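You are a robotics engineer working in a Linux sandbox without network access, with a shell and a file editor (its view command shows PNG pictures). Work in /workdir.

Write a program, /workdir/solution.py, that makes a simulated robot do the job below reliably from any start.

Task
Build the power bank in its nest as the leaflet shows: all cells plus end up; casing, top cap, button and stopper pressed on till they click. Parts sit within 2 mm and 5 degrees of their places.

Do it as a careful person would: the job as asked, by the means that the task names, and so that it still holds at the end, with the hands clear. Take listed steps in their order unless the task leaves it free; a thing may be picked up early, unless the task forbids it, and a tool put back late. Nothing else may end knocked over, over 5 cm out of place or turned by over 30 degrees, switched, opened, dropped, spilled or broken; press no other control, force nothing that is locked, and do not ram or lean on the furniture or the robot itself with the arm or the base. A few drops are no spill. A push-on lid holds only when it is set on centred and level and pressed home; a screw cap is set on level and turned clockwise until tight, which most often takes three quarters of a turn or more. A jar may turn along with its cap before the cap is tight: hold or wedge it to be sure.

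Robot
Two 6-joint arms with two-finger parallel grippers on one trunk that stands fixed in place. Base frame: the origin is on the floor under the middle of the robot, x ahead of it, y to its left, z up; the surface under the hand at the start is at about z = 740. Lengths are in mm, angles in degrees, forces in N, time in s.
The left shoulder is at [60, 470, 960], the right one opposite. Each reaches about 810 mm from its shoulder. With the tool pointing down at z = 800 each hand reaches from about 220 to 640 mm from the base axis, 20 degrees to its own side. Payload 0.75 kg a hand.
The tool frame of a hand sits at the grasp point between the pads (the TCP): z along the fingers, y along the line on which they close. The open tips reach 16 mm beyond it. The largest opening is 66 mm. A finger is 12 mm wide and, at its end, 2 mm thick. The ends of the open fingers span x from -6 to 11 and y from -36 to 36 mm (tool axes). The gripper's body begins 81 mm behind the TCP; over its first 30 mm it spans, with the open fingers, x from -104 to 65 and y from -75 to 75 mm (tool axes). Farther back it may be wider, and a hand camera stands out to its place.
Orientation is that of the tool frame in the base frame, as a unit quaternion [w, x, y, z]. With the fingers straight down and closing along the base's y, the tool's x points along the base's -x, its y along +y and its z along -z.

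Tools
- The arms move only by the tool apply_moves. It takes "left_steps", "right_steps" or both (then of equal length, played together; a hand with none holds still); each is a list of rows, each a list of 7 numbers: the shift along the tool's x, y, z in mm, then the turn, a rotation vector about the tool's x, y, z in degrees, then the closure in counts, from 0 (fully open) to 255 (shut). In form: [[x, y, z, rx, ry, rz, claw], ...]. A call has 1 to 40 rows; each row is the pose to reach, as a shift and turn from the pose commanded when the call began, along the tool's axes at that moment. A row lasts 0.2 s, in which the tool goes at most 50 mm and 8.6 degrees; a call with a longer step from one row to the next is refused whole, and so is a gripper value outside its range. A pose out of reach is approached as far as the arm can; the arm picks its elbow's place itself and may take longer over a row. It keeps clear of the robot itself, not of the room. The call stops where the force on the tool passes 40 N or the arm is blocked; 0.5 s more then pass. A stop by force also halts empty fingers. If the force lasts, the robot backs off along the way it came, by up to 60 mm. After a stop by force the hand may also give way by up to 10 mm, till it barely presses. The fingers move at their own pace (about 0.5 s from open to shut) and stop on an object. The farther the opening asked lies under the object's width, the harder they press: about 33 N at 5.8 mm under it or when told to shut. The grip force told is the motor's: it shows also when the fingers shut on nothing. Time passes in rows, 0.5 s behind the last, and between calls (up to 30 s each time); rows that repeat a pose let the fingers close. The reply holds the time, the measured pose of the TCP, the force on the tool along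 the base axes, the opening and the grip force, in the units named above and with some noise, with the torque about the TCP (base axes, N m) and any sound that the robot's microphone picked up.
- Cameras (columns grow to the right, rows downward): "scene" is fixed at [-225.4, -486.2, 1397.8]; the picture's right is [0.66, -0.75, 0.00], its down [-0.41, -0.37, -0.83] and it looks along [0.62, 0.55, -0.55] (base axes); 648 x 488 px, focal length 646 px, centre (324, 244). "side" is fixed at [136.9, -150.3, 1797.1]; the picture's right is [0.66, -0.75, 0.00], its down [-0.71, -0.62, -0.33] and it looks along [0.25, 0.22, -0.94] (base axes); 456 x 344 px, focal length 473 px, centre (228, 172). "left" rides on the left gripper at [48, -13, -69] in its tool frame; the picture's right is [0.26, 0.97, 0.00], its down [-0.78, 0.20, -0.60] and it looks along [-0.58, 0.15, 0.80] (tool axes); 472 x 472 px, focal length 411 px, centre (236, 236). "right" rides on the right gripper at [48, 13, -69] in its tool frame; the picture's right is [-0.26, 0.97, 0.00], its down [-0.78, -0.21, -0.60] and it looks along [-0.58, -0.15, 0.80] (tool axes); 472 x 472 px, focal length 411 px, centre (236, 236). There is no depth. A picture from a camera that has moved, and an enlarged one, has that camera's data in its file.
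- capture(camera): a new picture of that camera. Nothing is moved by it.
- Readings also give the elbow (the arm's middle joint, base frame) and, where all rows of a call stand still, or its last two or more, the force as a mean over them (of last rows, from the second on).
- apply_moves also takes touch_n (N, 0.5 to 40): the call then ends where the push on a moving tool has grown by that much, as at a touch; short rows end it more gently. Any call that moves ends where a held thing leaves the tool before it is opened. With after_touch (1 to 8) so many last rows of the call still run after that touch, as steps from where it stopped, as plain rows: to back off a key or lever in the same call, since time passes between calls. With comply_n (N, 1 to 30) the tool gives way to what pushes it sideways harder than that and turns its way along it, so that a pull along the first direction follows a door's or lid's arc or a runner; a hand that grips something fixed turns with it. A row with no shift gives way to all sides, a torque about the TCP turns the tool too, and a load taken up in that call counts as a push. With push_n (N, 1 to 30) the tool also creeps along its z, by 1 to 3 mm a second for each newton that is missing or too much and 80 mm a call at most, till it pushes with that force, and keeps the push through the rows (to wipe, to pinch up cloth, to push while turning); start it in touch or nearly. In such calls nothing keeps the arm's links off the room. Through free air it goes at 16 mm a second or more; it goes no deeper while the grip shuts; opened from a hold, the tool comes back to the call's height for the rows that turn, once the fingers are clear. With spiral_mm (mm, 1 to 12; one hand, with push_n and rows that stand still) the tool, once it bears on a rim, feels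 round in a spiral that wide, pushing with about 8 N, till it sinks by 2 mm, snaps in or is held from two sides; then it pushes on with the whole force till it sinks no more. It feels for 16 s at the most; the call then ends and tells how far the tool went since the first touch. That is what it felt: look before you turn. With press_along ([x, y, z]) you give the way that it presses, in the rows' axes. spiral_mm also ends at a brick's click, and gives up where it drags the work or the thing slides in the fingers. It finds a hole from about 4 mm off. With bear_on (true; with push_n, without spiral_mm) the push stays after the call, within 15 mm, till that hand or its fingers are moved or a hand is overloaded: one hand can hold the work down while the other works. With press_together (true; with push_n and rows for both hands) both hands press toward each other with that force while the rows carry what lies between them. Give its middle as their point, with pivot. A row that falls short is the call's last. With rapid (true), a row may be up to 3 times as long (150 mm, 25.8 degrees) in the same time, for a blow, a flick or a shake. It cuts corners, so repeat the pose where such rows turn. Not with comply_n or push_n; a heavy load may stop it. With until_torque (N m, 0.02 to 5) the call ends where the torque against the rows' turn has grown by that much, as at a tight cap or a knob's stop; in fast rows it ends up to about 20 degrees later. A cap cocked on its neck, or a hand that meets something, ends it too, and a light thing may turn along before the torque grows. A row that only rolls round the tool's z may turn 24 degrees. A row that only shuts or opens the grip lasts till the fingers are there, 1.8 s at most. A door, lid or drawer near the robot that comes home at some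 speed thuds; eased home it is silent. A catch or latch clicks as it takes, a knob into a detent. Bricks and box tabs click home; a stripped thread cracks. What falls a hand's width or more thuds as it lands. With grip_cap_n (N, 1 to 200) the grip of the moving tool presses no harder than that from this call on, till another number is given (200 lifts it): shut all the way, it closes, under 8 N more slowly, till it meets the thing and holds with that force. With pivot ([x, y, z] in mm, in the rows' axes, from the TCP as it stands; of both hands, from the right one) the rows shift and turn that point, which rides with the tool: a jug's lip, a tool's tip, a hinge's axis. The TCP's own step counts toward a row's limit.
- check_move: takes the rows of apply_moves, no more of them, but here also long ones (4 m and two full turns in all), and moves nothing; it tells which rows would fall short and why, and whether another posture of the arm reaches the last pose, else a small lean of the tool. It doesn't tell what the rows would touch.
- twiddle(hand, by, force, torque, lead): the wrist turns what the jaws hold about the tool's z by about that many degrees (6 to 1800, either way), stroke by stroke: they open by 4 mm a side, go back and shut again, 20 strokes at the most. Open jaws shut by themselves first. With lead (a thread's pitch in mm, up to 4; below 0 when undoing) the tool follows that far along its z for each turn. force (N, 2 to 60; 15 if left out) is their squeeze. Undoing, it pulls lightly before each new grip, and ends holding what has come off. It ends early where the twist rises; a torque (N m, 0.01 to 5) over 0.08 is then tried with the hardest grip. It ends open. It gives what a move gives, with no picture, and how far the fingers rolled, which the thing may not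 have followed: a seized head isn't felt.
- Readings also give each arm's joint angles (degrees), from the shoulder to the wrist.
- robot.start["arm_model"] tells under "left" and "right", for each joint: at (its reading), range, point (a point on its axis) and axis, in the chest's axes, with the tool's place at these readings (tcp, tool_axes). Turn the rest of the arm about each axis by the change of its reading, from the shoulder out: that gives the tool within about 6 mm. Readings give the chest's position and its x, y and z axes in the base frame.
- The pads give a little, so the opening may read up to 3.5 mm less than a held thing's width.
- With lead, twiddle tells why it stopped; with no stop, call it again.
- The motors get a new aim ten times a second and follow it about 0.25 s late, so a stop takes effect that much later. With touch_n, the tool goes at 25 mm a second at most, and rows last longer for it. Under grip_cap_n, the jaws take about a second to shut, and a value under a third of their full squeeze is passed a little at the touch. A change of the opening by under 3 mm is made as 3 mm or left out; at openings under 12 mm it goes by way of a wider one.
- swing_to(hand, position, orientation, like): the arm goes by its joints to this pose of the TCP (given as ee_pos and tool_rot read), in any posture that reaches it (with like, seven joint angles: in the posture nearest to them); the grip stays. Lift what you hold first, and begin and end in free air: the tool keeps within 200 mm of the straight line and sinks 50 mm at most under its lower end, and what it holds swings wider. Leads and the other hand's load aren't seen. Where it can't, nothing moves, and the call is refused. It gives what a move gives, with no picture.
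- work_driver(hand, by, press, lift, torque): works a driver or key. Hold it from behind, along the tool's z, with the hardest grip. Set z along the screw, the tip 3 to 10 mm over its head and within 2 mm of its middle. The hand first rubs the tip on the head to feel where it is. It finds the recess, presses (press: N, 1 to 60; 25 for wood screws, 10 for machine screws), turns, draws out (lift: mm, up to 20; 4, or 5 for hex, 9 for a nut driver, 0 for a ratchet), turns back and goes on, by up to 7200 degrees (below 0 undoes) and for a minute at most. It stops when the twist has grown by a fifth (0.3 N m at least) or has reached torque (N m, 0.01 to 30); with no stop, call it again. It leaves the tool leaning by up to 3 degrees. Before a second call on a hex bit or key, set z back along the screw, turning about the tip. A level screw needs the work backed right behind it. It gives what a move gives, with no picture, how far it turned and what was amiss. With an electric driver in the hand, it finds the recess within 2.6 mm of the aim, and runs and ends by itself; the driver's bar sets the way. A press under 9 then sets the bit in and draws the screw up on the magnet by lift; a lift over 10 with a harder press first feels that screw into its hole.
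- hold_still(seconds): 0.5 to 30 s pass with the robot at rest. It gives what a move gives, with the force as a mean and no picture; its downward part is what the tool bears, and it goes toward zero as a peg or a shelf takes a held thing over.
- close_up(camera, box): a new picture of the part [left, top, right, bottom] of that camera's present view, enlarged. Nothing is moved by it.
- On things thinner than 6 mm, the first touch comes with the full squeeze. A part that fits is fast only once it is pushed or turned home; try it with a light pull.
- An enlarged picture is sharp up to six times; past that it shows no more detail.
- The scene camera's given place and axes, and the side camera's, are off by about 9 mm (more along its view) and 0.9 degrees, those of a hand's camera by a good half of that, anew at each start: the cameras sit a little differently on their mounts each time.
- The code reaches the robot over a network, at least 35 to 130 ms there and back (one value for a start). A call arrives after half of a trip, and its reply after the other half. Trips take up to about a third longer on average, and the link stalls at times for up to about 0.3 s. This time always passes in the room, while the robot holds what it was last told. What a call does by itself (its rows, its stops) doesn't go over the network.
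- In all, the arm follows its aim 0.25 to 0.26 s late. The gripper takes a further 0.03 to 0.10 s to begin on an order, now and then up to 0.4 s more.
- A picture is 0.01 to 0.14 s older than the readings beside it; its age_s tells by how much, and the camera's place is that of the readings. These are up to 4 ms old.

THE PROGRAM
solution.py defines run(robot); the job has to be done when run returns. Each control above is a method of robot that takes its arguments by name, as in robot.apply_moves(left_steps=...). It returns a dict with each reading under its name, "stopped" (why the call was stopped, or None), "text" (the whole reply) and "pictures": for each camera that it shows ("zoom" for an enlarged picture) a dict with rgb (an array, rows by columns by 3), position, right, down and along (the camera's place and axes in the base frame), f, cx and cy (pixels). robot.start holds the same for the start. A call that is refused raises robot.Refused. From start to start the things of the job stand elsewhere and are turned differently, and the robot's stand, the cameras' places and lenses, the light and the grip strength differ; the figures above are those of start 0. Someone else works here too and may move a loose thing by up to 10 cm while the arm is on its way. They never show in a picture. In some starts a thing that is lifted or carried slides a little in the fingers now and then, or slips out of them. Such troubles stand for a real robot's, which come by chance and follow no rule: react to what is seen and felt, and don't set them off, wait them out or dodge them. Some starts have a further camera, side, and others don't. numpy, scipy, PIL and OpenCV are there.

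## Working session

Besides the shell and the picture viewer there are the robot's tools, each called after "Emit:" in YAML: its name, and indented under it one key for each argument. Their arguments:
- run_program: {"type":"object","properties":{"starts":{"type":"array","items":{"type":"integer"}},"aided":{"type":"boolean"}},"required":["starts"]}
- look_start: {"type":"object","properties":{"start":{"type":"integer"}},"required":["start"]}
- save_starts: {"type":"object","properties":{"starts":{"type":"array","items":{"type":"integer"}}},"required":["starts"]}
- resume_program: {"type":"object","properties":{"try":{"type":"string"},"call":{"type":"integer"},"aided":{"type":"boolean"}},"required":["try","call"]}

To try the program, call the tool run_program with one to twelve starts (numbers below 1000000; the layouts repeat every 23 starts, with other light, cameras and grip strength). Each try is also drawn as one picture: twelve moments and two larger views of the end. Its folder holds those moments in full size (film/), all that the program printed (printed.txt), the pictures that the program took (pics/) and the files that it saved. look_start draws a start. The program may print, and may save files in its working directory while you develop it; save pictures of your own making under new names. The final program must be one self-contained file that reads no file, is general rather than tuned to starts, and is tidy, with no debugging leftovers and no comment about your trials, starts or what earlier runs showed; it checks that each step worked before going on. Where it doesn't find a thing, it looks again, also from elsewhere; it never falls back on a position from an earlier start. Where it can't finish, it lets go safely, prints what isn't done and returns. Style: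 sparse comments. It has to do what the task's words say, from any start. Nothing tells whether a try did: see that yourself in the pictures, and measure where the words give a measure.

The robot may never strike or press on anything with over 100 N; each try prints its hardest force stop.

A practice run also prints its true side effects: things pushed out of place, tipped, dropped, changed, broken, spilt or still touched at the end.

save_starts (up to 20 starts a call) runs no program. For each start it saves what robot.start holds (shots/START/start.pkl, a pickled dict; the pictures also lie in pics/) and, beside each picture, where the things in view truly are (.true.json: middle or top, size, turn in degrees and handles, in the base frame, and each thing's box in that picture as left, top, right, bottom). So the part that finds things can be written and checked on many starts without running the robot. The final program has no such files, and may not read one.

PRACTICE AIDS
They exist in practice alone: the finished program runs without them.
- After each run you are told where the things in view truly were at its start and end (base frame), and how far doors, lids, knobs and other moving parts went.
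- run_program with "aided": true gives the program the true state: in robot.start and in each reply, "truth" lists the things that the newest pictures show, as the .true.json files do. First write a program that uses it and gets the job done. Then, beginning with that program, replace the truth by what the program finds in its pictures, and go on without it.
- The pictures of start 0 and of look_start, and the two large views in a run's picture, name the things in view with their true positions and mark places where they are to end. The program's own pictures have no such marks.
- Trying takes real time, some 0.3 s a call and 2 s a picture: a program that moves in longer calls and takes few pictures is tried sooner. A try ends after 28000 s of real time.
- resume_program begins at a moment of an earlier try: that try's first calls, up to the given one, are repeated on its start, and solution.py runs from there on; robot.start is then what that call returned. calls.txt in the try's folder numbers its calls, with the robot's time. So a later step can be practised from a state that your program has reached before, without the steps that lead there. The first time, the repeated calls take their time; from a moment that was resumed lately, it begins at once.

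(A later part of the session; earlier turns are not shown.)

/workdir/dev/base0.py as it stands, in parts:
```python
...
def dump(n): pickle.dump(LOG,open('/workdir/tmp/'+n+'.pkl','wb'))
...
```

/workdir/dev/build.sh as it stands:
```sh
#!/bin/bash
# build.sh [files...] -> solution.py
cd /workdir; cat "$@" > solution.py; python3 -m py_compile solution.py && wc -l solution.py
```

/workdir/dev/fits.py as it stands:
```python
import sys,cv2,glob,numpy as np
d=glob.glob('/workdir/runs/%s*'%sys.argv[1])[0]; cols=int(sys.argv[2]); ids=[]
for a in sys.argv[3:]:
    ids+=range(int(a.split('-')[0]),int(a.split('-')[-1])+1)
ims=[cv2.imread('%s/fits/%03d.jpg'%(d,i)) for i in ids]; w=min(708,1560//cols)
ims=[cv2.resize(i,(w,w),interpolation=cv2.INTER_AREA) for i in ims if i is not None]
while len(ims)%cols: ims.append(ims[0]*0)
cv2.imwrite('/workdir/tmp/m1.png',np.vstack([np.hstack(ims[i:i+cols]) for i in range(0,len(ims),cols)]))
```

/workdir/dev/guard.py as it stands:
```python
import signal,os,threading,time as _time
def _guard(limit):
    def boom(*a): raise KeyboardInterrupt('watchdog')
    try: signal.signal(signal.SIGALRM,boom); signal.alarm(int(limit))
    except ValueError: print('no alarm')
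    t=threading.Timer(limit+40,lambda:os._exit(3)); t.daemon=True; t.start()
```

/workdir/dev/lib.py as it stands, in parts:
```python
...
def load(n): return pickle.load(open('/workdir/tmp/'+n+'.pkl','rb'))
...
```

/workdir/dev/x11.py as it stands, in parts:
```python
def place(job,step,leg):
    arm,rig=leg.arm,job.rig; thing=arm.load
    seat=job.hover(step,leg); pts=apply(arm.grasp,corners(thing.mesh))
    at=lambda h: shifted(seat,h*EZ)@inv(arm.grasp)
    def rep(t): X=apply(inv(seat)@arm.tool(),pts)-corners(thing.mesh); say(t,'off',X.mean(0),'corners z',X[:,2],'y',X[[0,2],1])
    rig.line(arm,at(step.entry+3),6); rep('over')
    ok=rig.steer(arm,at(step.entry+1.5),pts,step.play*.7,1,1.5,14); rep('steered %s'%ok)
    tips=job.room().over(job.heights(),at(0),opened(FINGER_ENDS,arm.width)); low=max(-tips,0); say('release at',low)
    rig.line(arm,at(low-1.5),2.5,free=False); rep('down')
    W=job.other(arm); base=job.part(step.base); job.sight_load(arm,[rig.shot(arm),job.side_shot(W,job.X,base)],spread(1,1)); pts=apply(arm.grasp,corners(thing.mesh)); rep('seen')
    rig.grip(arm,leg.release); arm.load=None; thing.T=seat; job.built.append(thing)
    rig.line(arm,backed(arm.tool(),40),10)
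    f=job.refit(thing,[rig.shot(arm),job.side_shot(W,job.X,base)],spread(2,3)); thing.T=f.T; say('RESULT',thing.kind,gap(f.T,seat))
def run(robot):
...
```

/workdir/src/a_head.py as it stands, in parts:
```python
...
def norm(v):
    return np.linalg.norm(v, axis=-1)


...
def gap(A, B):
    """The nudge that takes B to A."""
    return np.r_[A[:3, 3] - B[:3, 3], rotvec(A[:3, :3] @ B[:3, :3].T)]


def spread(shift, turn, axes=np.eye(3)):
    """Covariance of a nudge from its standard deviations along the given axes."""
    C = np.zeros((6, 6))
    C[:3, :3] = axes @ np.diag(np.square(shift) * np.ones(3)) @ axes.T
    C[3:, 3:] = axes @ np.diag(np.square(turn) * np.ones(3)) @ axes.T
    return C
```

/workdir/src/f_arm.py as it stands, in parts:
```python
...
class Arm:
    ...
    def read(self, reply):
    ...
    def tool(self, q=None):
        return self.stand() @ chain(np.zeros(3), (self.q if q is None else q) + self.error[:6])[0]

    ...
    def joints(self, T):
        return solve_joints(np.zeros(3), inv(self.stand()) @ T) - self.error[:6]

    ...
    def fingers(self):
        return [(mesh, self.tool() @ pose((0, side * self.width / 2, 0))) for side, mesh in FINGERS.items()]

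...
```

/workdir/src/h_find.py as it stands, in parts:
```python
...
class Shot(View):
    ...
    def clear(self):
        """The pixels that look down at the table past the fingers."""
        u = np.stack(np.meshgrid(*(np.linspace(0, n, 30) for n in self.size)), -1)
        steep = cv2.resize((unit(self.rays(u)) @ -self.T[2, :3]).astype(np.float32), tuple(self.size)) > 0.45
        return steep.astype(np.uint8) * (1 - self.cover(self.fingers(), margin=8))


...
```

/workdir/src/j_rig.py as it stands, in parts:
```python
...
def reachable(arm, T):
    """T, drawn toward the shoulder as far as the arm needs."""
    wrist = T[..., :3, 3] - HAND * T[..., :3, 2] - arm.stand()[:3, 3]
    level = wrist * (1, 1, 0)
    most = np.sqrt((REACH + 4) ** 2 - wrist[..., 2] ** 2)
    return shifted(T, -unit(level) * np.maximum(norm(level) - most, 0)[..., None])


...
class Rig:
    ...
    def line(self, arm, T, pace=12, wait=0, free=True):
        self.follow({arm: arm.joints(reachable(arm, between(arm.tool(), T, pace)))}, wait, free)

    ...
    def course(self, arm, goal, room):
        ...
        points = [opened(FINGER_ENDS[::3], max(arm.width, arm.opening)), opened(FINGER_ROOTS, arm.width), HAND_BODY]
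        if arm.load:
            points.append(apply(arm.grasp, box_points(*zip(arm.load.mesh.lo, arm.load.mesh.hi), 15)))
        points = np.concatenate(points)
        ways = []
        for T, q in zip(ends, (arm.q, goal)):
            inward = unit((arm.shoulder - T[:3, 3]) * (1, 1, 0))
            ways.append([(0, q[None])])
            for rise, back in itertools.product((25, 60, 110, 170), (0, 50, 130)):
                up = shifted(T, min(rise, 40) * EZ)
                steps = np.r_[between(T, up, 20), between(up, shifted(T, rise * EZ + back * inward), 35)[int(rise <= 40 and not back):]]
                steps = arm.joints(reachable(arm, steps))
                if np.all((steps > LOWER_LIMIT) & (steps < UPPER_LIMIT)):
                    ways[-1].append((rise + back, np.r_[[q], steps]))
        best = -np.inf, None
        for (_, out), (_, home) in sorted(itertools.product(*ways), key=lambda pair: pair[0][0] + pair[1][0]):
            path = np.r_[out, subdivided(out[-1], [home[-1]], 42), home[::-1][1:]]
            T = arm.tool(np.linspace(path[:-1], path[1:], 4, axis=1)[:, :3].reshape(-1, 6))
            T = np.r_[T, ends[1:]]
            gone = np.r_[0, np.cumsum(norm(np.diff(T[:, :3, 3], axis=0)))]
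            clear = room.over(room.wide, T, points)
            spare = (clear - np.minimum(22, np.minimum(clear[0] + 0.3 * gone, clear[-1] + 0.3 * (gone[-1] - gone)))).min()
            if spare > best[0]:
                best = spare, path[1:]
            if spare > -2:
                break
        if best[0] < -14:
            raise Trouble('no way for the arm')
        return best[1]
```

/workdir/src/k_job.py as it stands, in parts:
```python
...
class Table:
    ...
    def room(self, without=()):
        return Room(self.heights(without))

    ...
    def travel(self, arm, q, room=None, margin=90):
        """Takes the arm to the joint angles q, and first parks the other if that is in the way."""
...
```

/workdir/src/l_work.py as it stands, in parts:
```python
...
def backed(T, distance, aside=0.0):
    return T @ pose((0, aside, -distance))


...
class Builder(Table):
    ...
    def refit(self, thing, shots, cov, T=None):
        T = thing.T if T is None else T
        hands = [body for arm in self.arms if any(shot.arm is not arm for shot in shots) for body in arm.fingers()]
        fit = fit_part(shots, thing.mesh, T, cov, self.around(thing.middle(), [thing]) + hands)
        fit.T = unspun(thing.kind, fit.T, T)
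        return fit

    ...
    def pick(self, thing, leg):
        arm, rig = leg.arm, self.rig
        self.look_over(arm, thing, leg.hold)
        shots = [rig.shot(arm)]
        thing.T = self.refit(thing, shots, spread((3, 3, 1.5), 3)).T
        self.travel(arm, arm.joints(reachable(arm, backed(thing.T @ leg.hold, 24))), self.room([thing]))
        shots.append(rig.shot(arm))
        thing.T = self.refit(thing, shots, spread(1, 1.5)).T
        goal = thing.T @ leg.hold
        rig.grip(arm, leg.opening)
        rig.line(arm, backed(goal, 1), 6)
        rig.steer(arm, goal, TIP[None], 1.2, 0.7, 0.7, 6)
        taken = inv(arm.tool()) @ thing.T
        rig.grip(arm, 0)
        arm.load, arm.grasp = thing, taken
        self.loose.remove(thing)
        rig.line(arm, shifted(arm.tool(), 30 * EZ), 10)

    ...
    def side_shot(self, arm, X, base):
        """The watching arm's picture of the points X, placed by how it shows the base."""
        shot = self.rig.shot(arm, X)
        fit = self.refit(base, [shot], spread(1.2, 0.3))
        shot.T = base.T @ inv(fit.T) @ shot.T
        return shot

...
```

```bash
cd /workdir; sed -n '/== bottom/,$p' runs/021_start22/log.txt | cut -c1-230; python3 dev/fits.py 021 4 1-16
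```

```text
[41] == bottom cap cost 2.64298179839958 left last True grasp [ 7.52  0.   20.34] [-0.26  0.   -0.97] 39.0 39.0
   42 t99/108 r n13 [243.9, -430.2, 992.9] F [4.1, 0.8, 0.8] w 66.0 0.0   
   43 t103/112 l n21 [429.5, 202.9, 833.6] F [-3.9, 4.3, 1.1] w 66.0 0.1   
[44] fit#1 bottom cap s0.69 n248 moved [-0.3  -0.03  0.69 -0.39 -1.47  0.06] [420.6 188.3 746.2] yaw 46.1 tilt 1.0 TRUE [419.0, 186.0, 745.0] yaw 46 tilt 0 z[740.0, 751.0]
   45 t105/114 l n3 [406.5, 181.4, 782.4] F [1.8, -0.9, 2.0] w 66.0 0.2   
[46] fit#2 bottom cap s0.64 n389 moved [ 0.1  -0.03  0.43 -0.29 -1.03  0.02] [420.6 188.3 746.6] yaw 46.2 tilt 2.1 TRUE [419.0, 186.0, 745.0] yaw 46 tilt 0 z[740.0, 751.0]
   47 t106/115 l n1 [406.0, 181.5, 781.3] F [1.0, -1.5, 2.0] w 39.0 0.1   
   48 t107/117 l n4 [410.0, 185.9, 759.6] F [1.5, -1.5, 2.5] w 39.0 0.0   
   49 t108/117 l n1 [411.0, 187.1, 759.5] F [-0.7, 1.0, 0.4] w 39.0 0.0   
   50 t109/118 l n1 [412.1, 187.1, 759.5] F [0.7, -0.8, -1.1] w 24.4 30.5   
   51 t110/120 l n4 [411.9, 187.0, 789.9] F [-1.1, 0.8, -3.7] w 24.4 31.1   
[51] SAVED h0 call 51
   52 t118/129 l n37 [523.5, 84.7, 798.9] F [-10.3, 6.6, 0.6] w 24.4 30.3   
[53] fit#3 bottom cap s0.51 n171 moved [-0.03  0.42 -0.28  0.22 -0.47  0.27] [522.9  76.8 779.7] yaw -89.6 tilt 0.6 TRUE [521.0, 73.0, 779.0] yaw -90 tilt 2 z[772.0, 786.0]
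[53] fit#4 nest s0.62 n80 moved [-0.11  0.04 -0.11 -0.09  0.05 -0.21] [492.   77.7 749.2] yaw -90.0 tilt 0.1 TRUE None
   54 t120/132 l n3 [492.1, 86.8, 797.3] F [8.5, -5.7, -2.3] w 24.4 31.0   
   55 t121/134 l n2 [490.5, 86.6, 787.6] F [-3.3, 3.3, 1.3] w 24.4 30.7   
   56 t125/139 r n19 [334.2, 47.9, 897.4] F [-2.7, -8.1, -0.7] w 66.0 0.0   
[58] fit#5 nest s0.28 n243 moved [-0.    0.07  0.44  0.01  0.07  0.03] [492.   77.7 749.7] yaw -90.0 tilt 0.1 TRUE None
[58] fit#6 bottom cap s0.40 n585 moved [-0.25 -0.21 -1.45  0.7  -1.47 -0.14] [488.8  77.6 766.7] yaw -90.2 tilt 1.3 TRUE [487.0, 75.0, 767.0] yaw -90 tilt 1 z[760.0, 774.0]
   59 t126/142 l n2 [492.2, 85.5, 787.2] F [-7.8, 5.4, 0.0] w 24.4 30.8   
[59] over off [ 0.83 -1.98 11.25] corners z [11.11 11.21 11.3  11.4 ] y [-1.75 -2.2 ]
   60 t127/143 l n1 [495.1, 85.9, 787.9] F [3.2, -2.8, -0.6] w 24.4 31.5   
   61 t128/144 l n1 [492.4, 87.4, 786.7] F [-4.7, 2.6, -1.5] w 24.4 31.5   
   62 t129/145 l n1 [493.5, 87.1, 786.9] F [-4.0, 2.8, -0.9] w 24.4 30.9   
   63 t130/146 l n1 [497.6, 85.0, 788.1] F [5.3, -3.4, -0.1] w 24.4 30.7   
   64 t130/147 l n1 [495.1, 86.1, 787.8] F [3.0, -2.9, -1.0] w 24.4 30.9   
   65 t131/148 l n1 [492.3, 87.5, 787.5] F [-4.5, 2.2, -1.7] w 24.4 30.9   
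   66 t132/149 l n1 [493.8, 86.9, 787.8] F [-2.7, 1.7, -1.6] w 24.4 31.0   
   67 t133/150 l n1 [494.1, 86.8, 788.0] F [-2.0, 2.0, -1.0] w 24.4 31.3   
[67] steered True off [-0.6   0.13 12.1 ] corners z [12.27 12.49 11.71 11.93] y [0.05 0.2 ]
[67] release at 0
   68 t135/153 l n6 [494.3, 86.3, 775.5] F [-9.2, 7.3, 4.3] w 24.4 30.6   
[68] down off [ 0.06 -0.04 -0.45] corners z [-0.4  -0.38 -0.52 -0.49] y [-0.03 -0.04]
[70] fit#7 nest s0.28 n295 moved [ 0.09 -0.09 -0.14  0.05  0.25  0.04] [492.1  77.6 749.1] yaw -90.0 tilt 0.3 TRUE None
[70] fit#8 bottom cap s0.46 n526 moved [ 0.51 -0.2   0.83  0.02 -2.42  0.07] [492.3  77.4 755.8] yaw -90.0 tilt 2.4 TRUE [490.0, 75.0, 756.0] yaw -90 tilt 0 z[750.0, 761.0]
[70] seen off [0.25 0.48 0.38] corners z [-0.16  1.07 -0.31  0.92] y [0.43 0.55]
   71 t136/156 l n1 [495.5, 85.7, 775.1] F [-4.5, 4.0, 2.0] w 39.2 0.0   
   72 t137/157 l n5 [496.4, 96.5, 812.6] F [7.6, -5.8, -2.6] w 39.2 0.0   
[74] fit#9 nest s0.28 n285 moved [ 0.01  0.02  0.   -0.14  0.12  0.11] [492.1  77.7 749.2] yaw -89.9 tilt 0.3 TRUE None
[74] fit#10 bottom cap s0.49 n618 moved [ 0.43 -0.33  0.03  0.22 -2.56  0.1 ] [492.2  77.3 755.4] yaw -89.9 tilt 2.5 TRUE [490.0, 75.0, 756.0] yaw -90 tilt 0 z[750.0, 761.0]
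[74] RESULT bottom cap [ 0.43 -0.33  0.03  0.22 -2.56  0.1 ]
[74] SAVED s1 call 74
[74] == green plate cost 3.8094797731625425 left last True grasp [ 7.52  0.   16.24] [-0.26  0.   -0.97] 35.7 35.7
   75 t142/163 r n19 [244.4, -428.7, 994.8] F [4.7, 1.4, 1.1] w 66.0 0.1   
   76 t148/168 l n29 [386.8, 353.4, 852.6] F [4.5, -2.9, -1.3] w 66.0 0.1   
[77] fit#11 green plate s0.91 n492 moved [-0.1  -0.51 -0.9   0.3  -2.68  0.03] [388.6 332.9 753.4] yaw 86.2 tilt 2.7 TRUE [387.0, 331.0, 754.0] yaw -94 tilt 0 z[753.0, 756.0]
   78 t150/170 l n3 [380.4, 319.6, 788.7] F [1.9, -0.5, 2.7] w 66.0 0.0   
[79] fit#12 green plate s0.85 n948 moved [ 0.03 -0.08 -0.03 -0.11  0.56  0.06] [388.7 332.8 753.4] yaw 86.2 tilt 2.1 TRUE [387.0, 331.0, 754.0] yaw -94 tilt 0 z[753.0, 756.0]
   80 t151/172 l n1 [379.8, 320.0, 787.9] F [-1.4, 0.1, 1.7] w 36.0 0.0   
   81 t152/173 l n4 [381.0, 326.7, 767.0] F [-0.9, 1.5, 3.1] w 36.0 0.0   
   82 t153/173 l n1 [382.1, 328.0, 767.5] F [0.2, 0.9, -0.4] w 36.0 0.0   
   83 t154/174 l n1 [382.1, 327.9, 767.5] F [0.1, -0.3, -0.7] w 20.8 30.5   
   84 t155/176 l n4 [382.9, 327.2, 799.7] F [-0.9, 0.0, -4.3] w 20.8 30.3   
[84] SAVED h1 call 84
   85 t162/184 l n31 [524.5, 86.5, 795.1] F [0.0, 0.3, 2.4] w 20.8 30.8   
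[86] fit#13 green plate s0.62 n449 moved [ 0.07  0.01  0.27 -0.19 -1.29  0.1 ] [524.1  79.  776.4] yaw -89.7 tilt 3.0 TRUE [522.0, 76.0, 777.0] yaw 90 tilt 4 z[774.0, 780.0]
[86] fit#14 bottom cap s0.33 n195 moved [ 0.3  -0.49  0.58 -0.14  0.28 -0.2 ] [492.6  76.8 756. ] yaw -90.1 tilt 2.2 TRUE [490.0, 75.0, 756.0] yaw -90 tilt 0 z[750.0, 761.0]
   87 t164/187 l n3 [493.7, 84.9, 796.8] F [-1.0, -1.0, -0.5] w 0.0 24.3  stopped in row 3 (left hand): the held thing left the tool; the commanded pose is now the measured one stopped in row 3 (left hand): the held thing left the[ WARN:0@0.055] global loadsave.cpp:275 findDecoder imread_('/workdir/runs/021_start22/fits/015.jpg'): can't open/read file: check file path/integrity
[ WARN:0@0.055] global loadsave.cpp:275 findDecoder imread_('/workdir/runs/021_start22/fits/016.jpg'): can't open/read file: check file path/integrity
```

View /workdir/tmp/m1.png

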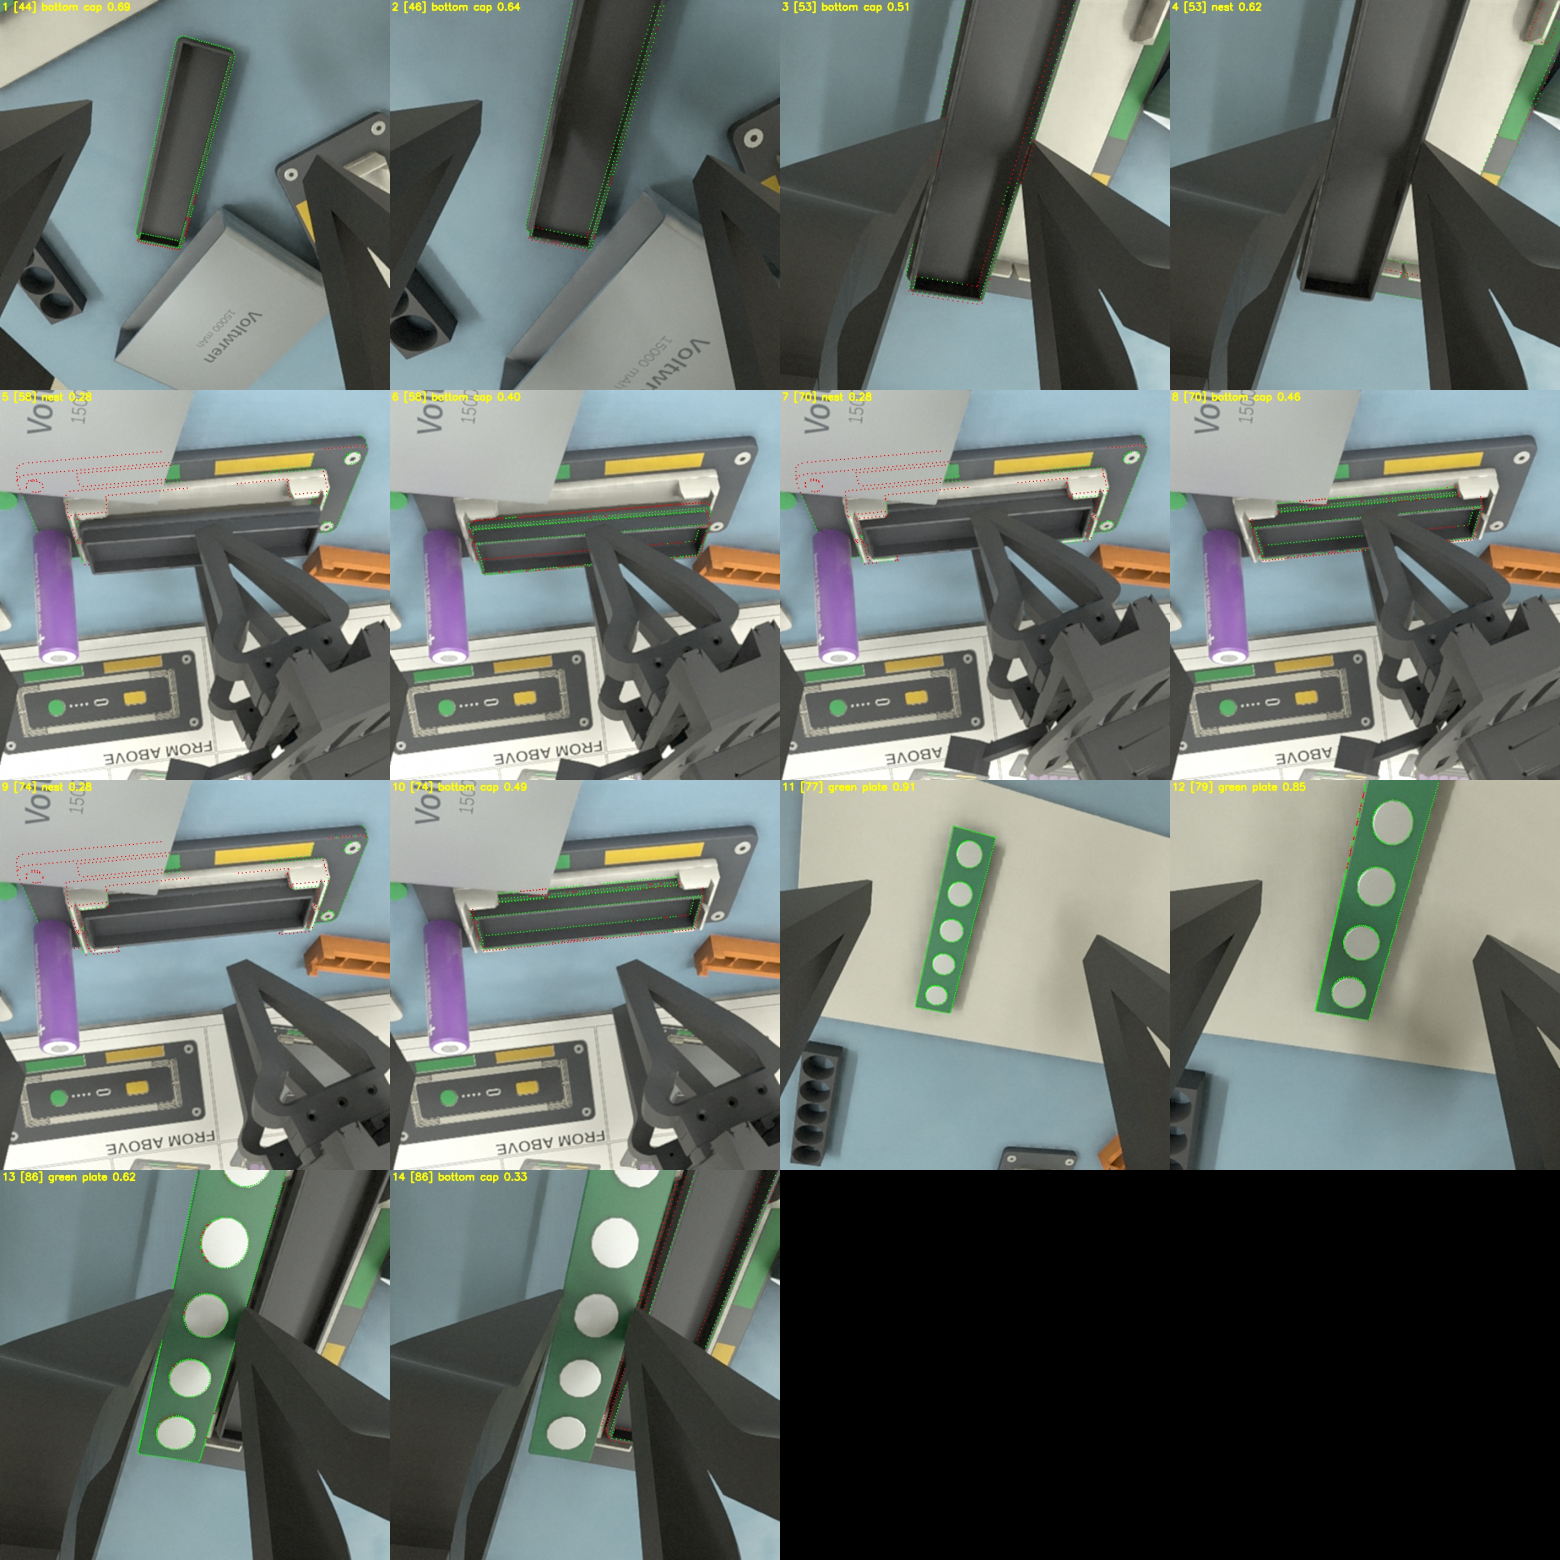

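View /workdir/runs/021_start22/film.png

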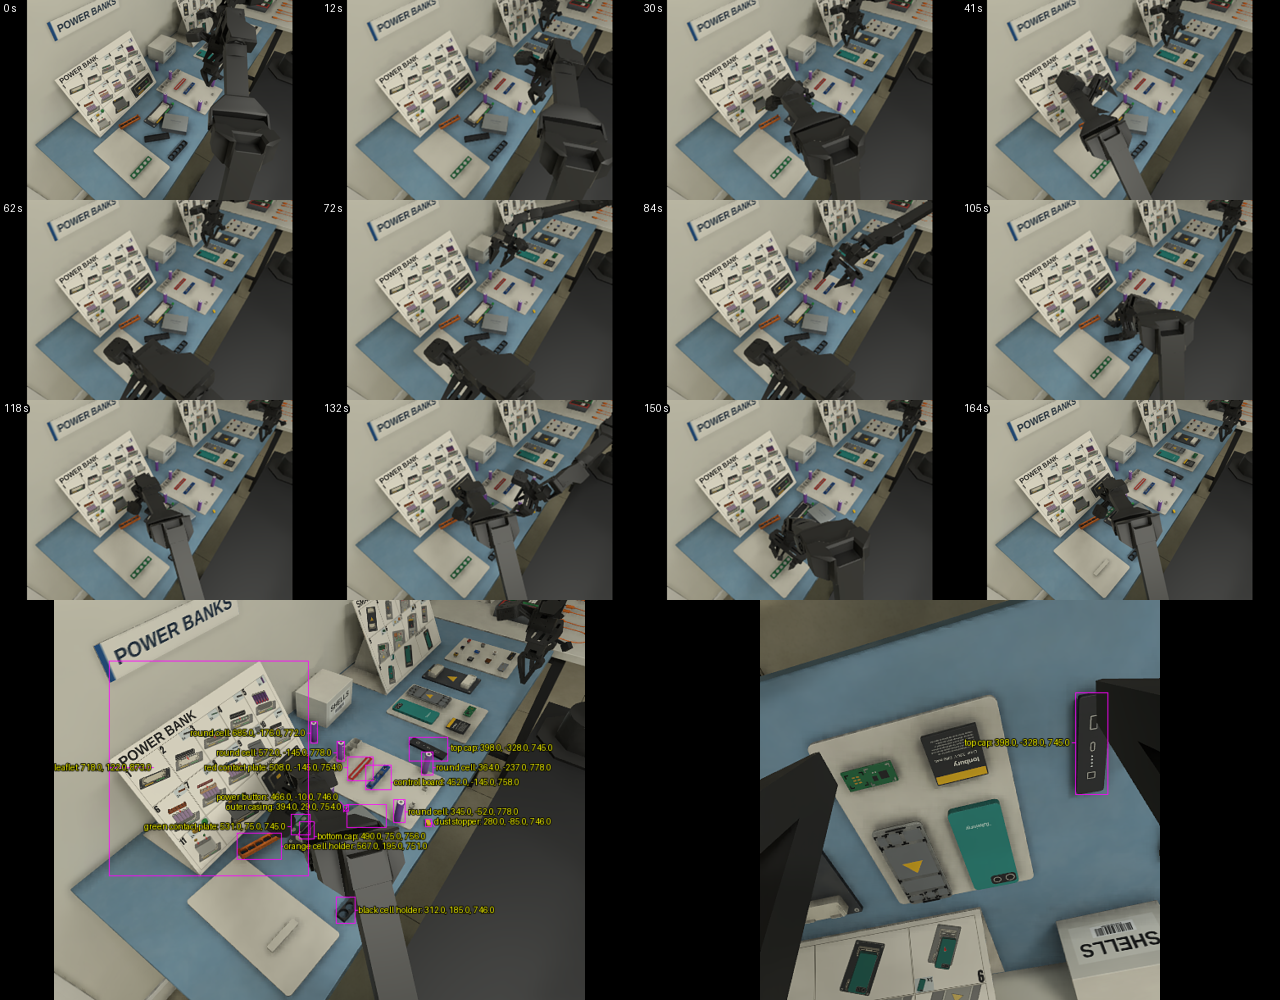

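```bash
cd /workdir; ls runs/021_start22/film runs/021_start22/pics | tr '\n' ' '; cat runs/021_start22/printed.txt | head
```

```text
runs/021_start22/film: 00_0s.png 01_12s.png 02_30s.png 03_41s.png 04_62s.png 05_72s.png 06_84s.png 07_105s.png 08_118s.png 09_132s.png 10_150s.png 11_164s.png  runs/021_start22/pics: 000_left.json 000_left.png 000_right.json 000_right.png 000_scene.json 000_scene.png 000_side.json 000_side.png 003_left.json 003_left.png 004_right.json 004_right.png 007_left.json 007_left.png 008_right.json 008_right.png 010_left.json 010_left.png 011_right.json 011_right.png 013_left.json 013_left.png 014_right.json 014_right.png 017_left.json 017_left.png 018_right.json 018_right.png 020_left.json 020_left.png 021_right.json 021_right.png 024_left.json 024_left.png 029_left.json 029_left.png 032_left.json 032_left.png 034_left.json 034_left.png 037_left.json 037_left.png 042_right.json 042_right.png 045_right.json 045_right.png 048_right.json 048_right.png 050_right.json 050_right.png 053_right.json 053_right.png 057_left.json 057_left.png 060_left.json 060_left.png 069_left.json 069_left.png 074_left.json 074_left.png 075_zoom.json 075_zoom.png 087_left.json 087_left.png 088_zoom.json 088_zoom.png 091_left.json 091_left.png 092_zoom.json 092_zoom.png 096_left.json 096_left.png 099_left.json 099_left.png 107_left.json 107_left.png Traceback (most recent call last):
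  File "<frozen runpy>", line 203, in _run_module_as_main
  File "<frozen runpy>", line 88, in _run_code
  File "solution.py", line 1807, in run
    job.pick(thing,leg); save(job,'h%d'%k); place(job,step,leg); save(job,'s%d'%(k+1))
                                            ~~~~~^^^^^^^^^^^^^^
  File "solution.py", line 1789, in place
    seat=job.hover(step,leg); pts=apply(arm.grasp,corners(thing.mesh))
```

```bash
cd /workdir; python3 - <<'E'
def sub(f,a,b,n=1):
    s=open(f).read(); assert a in s,(f,a); open(f,'w').write(s.replace(a,b,n))
sub('src/j_rig.py',"np.minimum(22, np.minimum(clear[0] + 0.3 * gone, clear[-1] + 0.3 * (gone[-1] - gone)))","np.minimum(32, np.minimum(clear[0] + 0.7 * gone, clear[-1] + 0.7 * (gone[-1] - gone)))")
sub('src/j_rig.py',"itertools.product((25, 60, 110, 170), (0, 50, 130))","itertools.product((20, 40, 70, 110, 170), (0, 50, 130))")
sub('src/j_rig.py',"if best[0] < -14:","if best[0] < -22:")
sub('src/l_work.py',"self.travel(arm, arm.joints(reachable(arm, backed(thing.T @ leg.hold, 24))), self.room([thing]))",
"""near = reachable(arm, backed(thing.T @ leg.hold, 24))
        if norm(gap(near, arm.tool())[3:]) < 10:
            rig.line(arm, near, 18, wait=1)
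        else:
            self.travel(arm, arm.joints(near), self.room([thing]))""")
sub('src/l_work.py',"thing.T = self.refit(thing, shots, spread((3, 3, 1.5), 3)).T","thing.T = self.refit(thing, shots, spread((3, 3, 1.5), (1, 1, 3))).T")
sub('src/l_work.py',"thing.T = self.refit(thing, shots, spread(1, 1.5)).T","thing.T = self.refit(thing, shots, spread(1, (0.5, 0.5, 1))).T")
open('dev/hooks.py','a').write('''_shot=Rig.shot
def shot(self,arm,X=None):
    s=_shot(self,arm,X); os.makedirs('shots',exist_ok=True); job=_JOB[0]
    pickle.dump(dict(rgb=cv2.imencode('.png',s.rgb)[1],f=s.f,centre=s.centre,T=s.T,arm=arm.name,fingers=[[T for m,T in a.fingers()] for a in self.arms],truth=_TRUTH.get('now'),
        things=[(t.kind,t.T) for t in job.loose+job.built+job.furniture],load=[(a.load.kind,a.tool()@a.grasp) for a in self.arms if a.load]),open('shots/%04d.pkl'%_N[0],'wb'))
    return s
Rig.shot=shot
_JOB=[None]; _init=Builder.__init__
def init(self,robot): _init(self,robot); _JOB[0]=self
Builder.__init__=init
''')
sub('dev/x11.py',"f=job.refit(thing,[rig.shot(arm),job.side_shot(W,job.X,base)],spread(2,3)); thing.T=f.T","f=job.refit(thing,[rig.shot(arm),job.side_shot(W,job.X,base)],spread(2,(.2,.2,2))); thing.T=f.T")
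E
dev/build.sh src/*.py dev/guard.py dev/hooks.py dev/x11.py
```

```text
1821 solution.py
```

Emit:
run_program:
  starts: [3,13,22]
  aided: true

```text
start 3: the program ran to its end; ended at 252 s after 174 calls; force stops 0; side effects: none; picture: runs/022_start3/film.png
truly, at the start (base frame, mm): bottom cap middle [336.0, 118.0, 745.0], turned 103.0 degrees; green contact plate middle [393.0, 302.0, 754.0], turned -89.0 degrees; black cell holder middle [470.0, 335.0, 752.0], turned 95.0 degrees; round cell middle [332.0, 24.0, 772.0], turned -109.0 degrees; round cell middle [566.0, -83.0, 778.0], turned -88.0 degrees; round cell middle [647.0, -192.0, 772.0], turned -102.0 degrees; round cell middle [562.0, -264.0, 772.0], turned -143.0 degrees; round cell middle [497.0, -283.0, 772.0], turned -74.0 degrees; orange cell holder middle [415.0, 54.0, 748.0], turned -72.0 degrees; red contact plate middle [503.0, -125.0, 754.0], turned -88.0 degrees; control board middle [447.0, -128.0, 758.0], turned -88.0 degrees; outer casing middle [323.0, 277.0, 760.0], turned 105.0 degrees; top cap middle [387.0, -30.0, 751.0], turned -180.0 degrees; power button middle [448.0, -216.0, 752.0], turned -30.0 degrees; dust stopper middle [313.0, -289.0, 746.0], turned 78.0 degrees; cell mat middle [445.0, -128.0, 750.0], turned -88.0 degrees
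truly, at the end (base frame, mm): bottom cap middle [490.0, 75.0, 755.0], turned -90.0 degrees; green contact plate middle [536.0, 72.0, 741.0], turned -91.0 degrees; black cell holder middle [481.0, 74.0, 769.0], turned -88.0 degrees; round cell middle [453.0, 113.0, 760.0], turned -73.0 degrees; round cell middle [566.0, -83.0, 778.0], turned -88.0 degrees; round cell middle [647.0, -192.0, 772.0], turned -102.0 degrees; round cell middle [562.0, -264.0, 772.0], turned -143.0 degrees; round cell middle [497.0, -283.0, 772.0], turned -74.0 degrees; orange cell holder middle [415.0, 54.0, 748.0], turned -72.0 degrees; red contact plate middle [503.0, -125.0, 754.0], turned -88.0 degrees; control board middle [447.0, -128.0, 758.0], turned -88.0 degrees; outer casing middle [322.0, 277.0, 760.0], turned 105.0 degrees; top cap middle [387.0, -30.0, 751.0], turned -180.0 degrees; narrow parts mat middle [454.0, 303.0, 746.0], turned -89.0 degrees; leaflet middle [719.0, 75.0, 873.0], turned -90.0 degrees; cell mat middle [445.0, -128.0, 750.0], turned -88.0 degrees

start 13: the program ran to its end; ended at 250 s after 172 calls; force stops 0; side effects: none; picture: runs/022_start13/film.png
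truly, at the start (base frame, mm): bottom cap middle [337.0, 148.0, 750.0], turned 111.0 degrees; green contact plate middle [393.0, 234.0, 754.0], turned -90.0 degrees; black cell holder middle [496.0, 219.0, 752.0], turned -46.0 degrees; round cell middle [572.0, -10.0, 772.0], turned -106.0 degrees; round cell middle [422.0, -156.0, 778.0], turned -12.0 degrees; round cell middle [572.0, -245.0, 778.0], turned -90.0 degrees; round cell middle [650.0, -275.0, 772.0], turned 21.0 degrees; round cell middle [530.0, -323.0, 778.0], turned 89.0 degrees; orange cell holder middle [344.0, -23.0, 748.0], turned 161.0 degrees; red contact plate middle [508.0, -245.0, 754.0], turned -90.0 degrees; control board middle [452.0, -245.0, 758.0], turned -90.0 degrees; outer casing middle [576.0, 234.0, 787.0], turned -90.0 degrees; top cap middle [596.0, -414.0, 745.0], turned 46.0 degrees; dust stopper middle [404.0, -344.0, 752.0], turned 179.0 degrees; cell mat middle [450.0, -245.0, 750.0], turned -90.0 degrees; narrow parts mat middle [454.0, 234.0, 746.0], turned -90.0 degrees
truly, at the end (base frame, mm): bottom cap middle [490.0, -25.0, 755.0], turned -90.0 degrees; green contact plate middle [491.0, -24.0, 755.0], turned 90.0 degrees; black cell holder middle [491.0, -24.0, 763.0], turned -90.0 degrees; round cell middle [572.0, -10.0, 772.0], turned -106.0 degrees; round cell middle [491.0, -65.0, 789.0], turned -161.0 degrees; round cell middle [572.0, -245.0, 778.0], turned -90.0 degrees; round cell middle [650.0, -275.0, 772.0], turned 21.0 degrees; orange cell holder middle [344.0, -23.0, 748.0], turned 161.0 degrees; red contact plate middle [508.0, -245.0, 754.0], turned -90.0 degrees; control board middle [452.0, -245.0, 758.0], turned -90.0 degrees; outer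 casing middle [576.0, 234.0, 787.0], turned -90.0 degrees; top cap middle [596.0, -414.0, 745.0], turned 46.0 degrees; power button middle [350.0, -162.0, 752.0], turned -20.0 degrees; dust stopper middle [404.0, -344.0, 752.0], turned 179.0 degrees; cell mat middle [450.0, -245.0, 750.0], turned -90.0 degrees; leaflet middle [719.0, -25.0, 873.0], turned -90.0 degrees

start 22: the program ran to its end; ended at 261 s after 154 calls; force stops 0; side effects: none; picture: runs/022_start22/film.png
truly, at the start (base frame, mm): bottom cap middle [419.0, 186.0, 745.0], turned 46.0 degrees; green contact plate middle [387.0, 331.0, 754.0], turned -94.0 degrees; black cell holder middle [312.0, 185.0, 746.0], turned 84.0 degrees; round cell middle [504.0, 2.0, 778.0], turned -27.0 degrees; round cell middle [345.0, -52.0, 778.0], turned -70.0 degrees; round cell middle [572.0, -145.0, 778.0], turned -90.0 degrees; round cell middle [685.0, -176.0, 772.0], turned -38.0 degrees; round cell middle [364.0, -237.0, 778.0], turned 158.0 degrees; orange cell holder middle [567.0, 195.0, 751.0], turned 73.0 degrees; red contact plate middle [508.0, -145.0, 754.0], turned -90.0 degrees; control board middle [452.0, -145.0, 758.0], turned -90.0 degrees; outer casing middle [389.0, 87.0, 754.0], turned 24.0 degrees; top cap middle [398.0, -328.0, 745.0], turned -5.0 degrees; power button middle [466.0, -10.0, 746.0], turned -51.0 degrees; dust stopper middle [280.0, -85.0, 746.0], turned -45.0 degrees; cell mat middle [450.0, -145.0, 750.0], turned -90.0 degrees
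truly, at the end (base frame, mm): bottom cap middle [490.0, 75.0, 755.0], turned -90.0 degrees; green contact plate middle [490.0, 75.0, 755.0], turned 90.0 degrees; black cell holder middle [491.0, 74.0, 762.0], turned -90.0 degrees; round cell middle [504.0, 2.0, 778.0], turned -27.0 degrees; round cell middle [491.0, 115.0, 789.0], turned -55.0 degrees; round cell middle [572.0, -145.0, 778.0], turned -90.0 degrees; round cell middle [685.0, -176.0, 772.0], turned -38.0 degrees; round cell middle [364.0, -237.0, 778.0], turned 158.0 degrees; orange cell holder middle [567.0, 195.0, 751.0], turned 73.0 degrees; red contact plate middle [508.0, -145.0, 754.0], turned -90.0 degrees; control board middle [452.0, -145.0, 758.0], turned -90.0 degrees; outer casing middle [389.0, 87.0, 754.0], turned 24.0 degrees; top cap middle [398.0, -328.0, 745.0], turned -5.0 degrees; power button middle [466.0, -10.0, 746.0], turned -51.0 degrees; dust stopper middle [280.0, -85.0, 746.0], turned -45.0 degrees; narrow parts mat middle [448.0, 327.0, 746.0], turned -94.0 degrees
```

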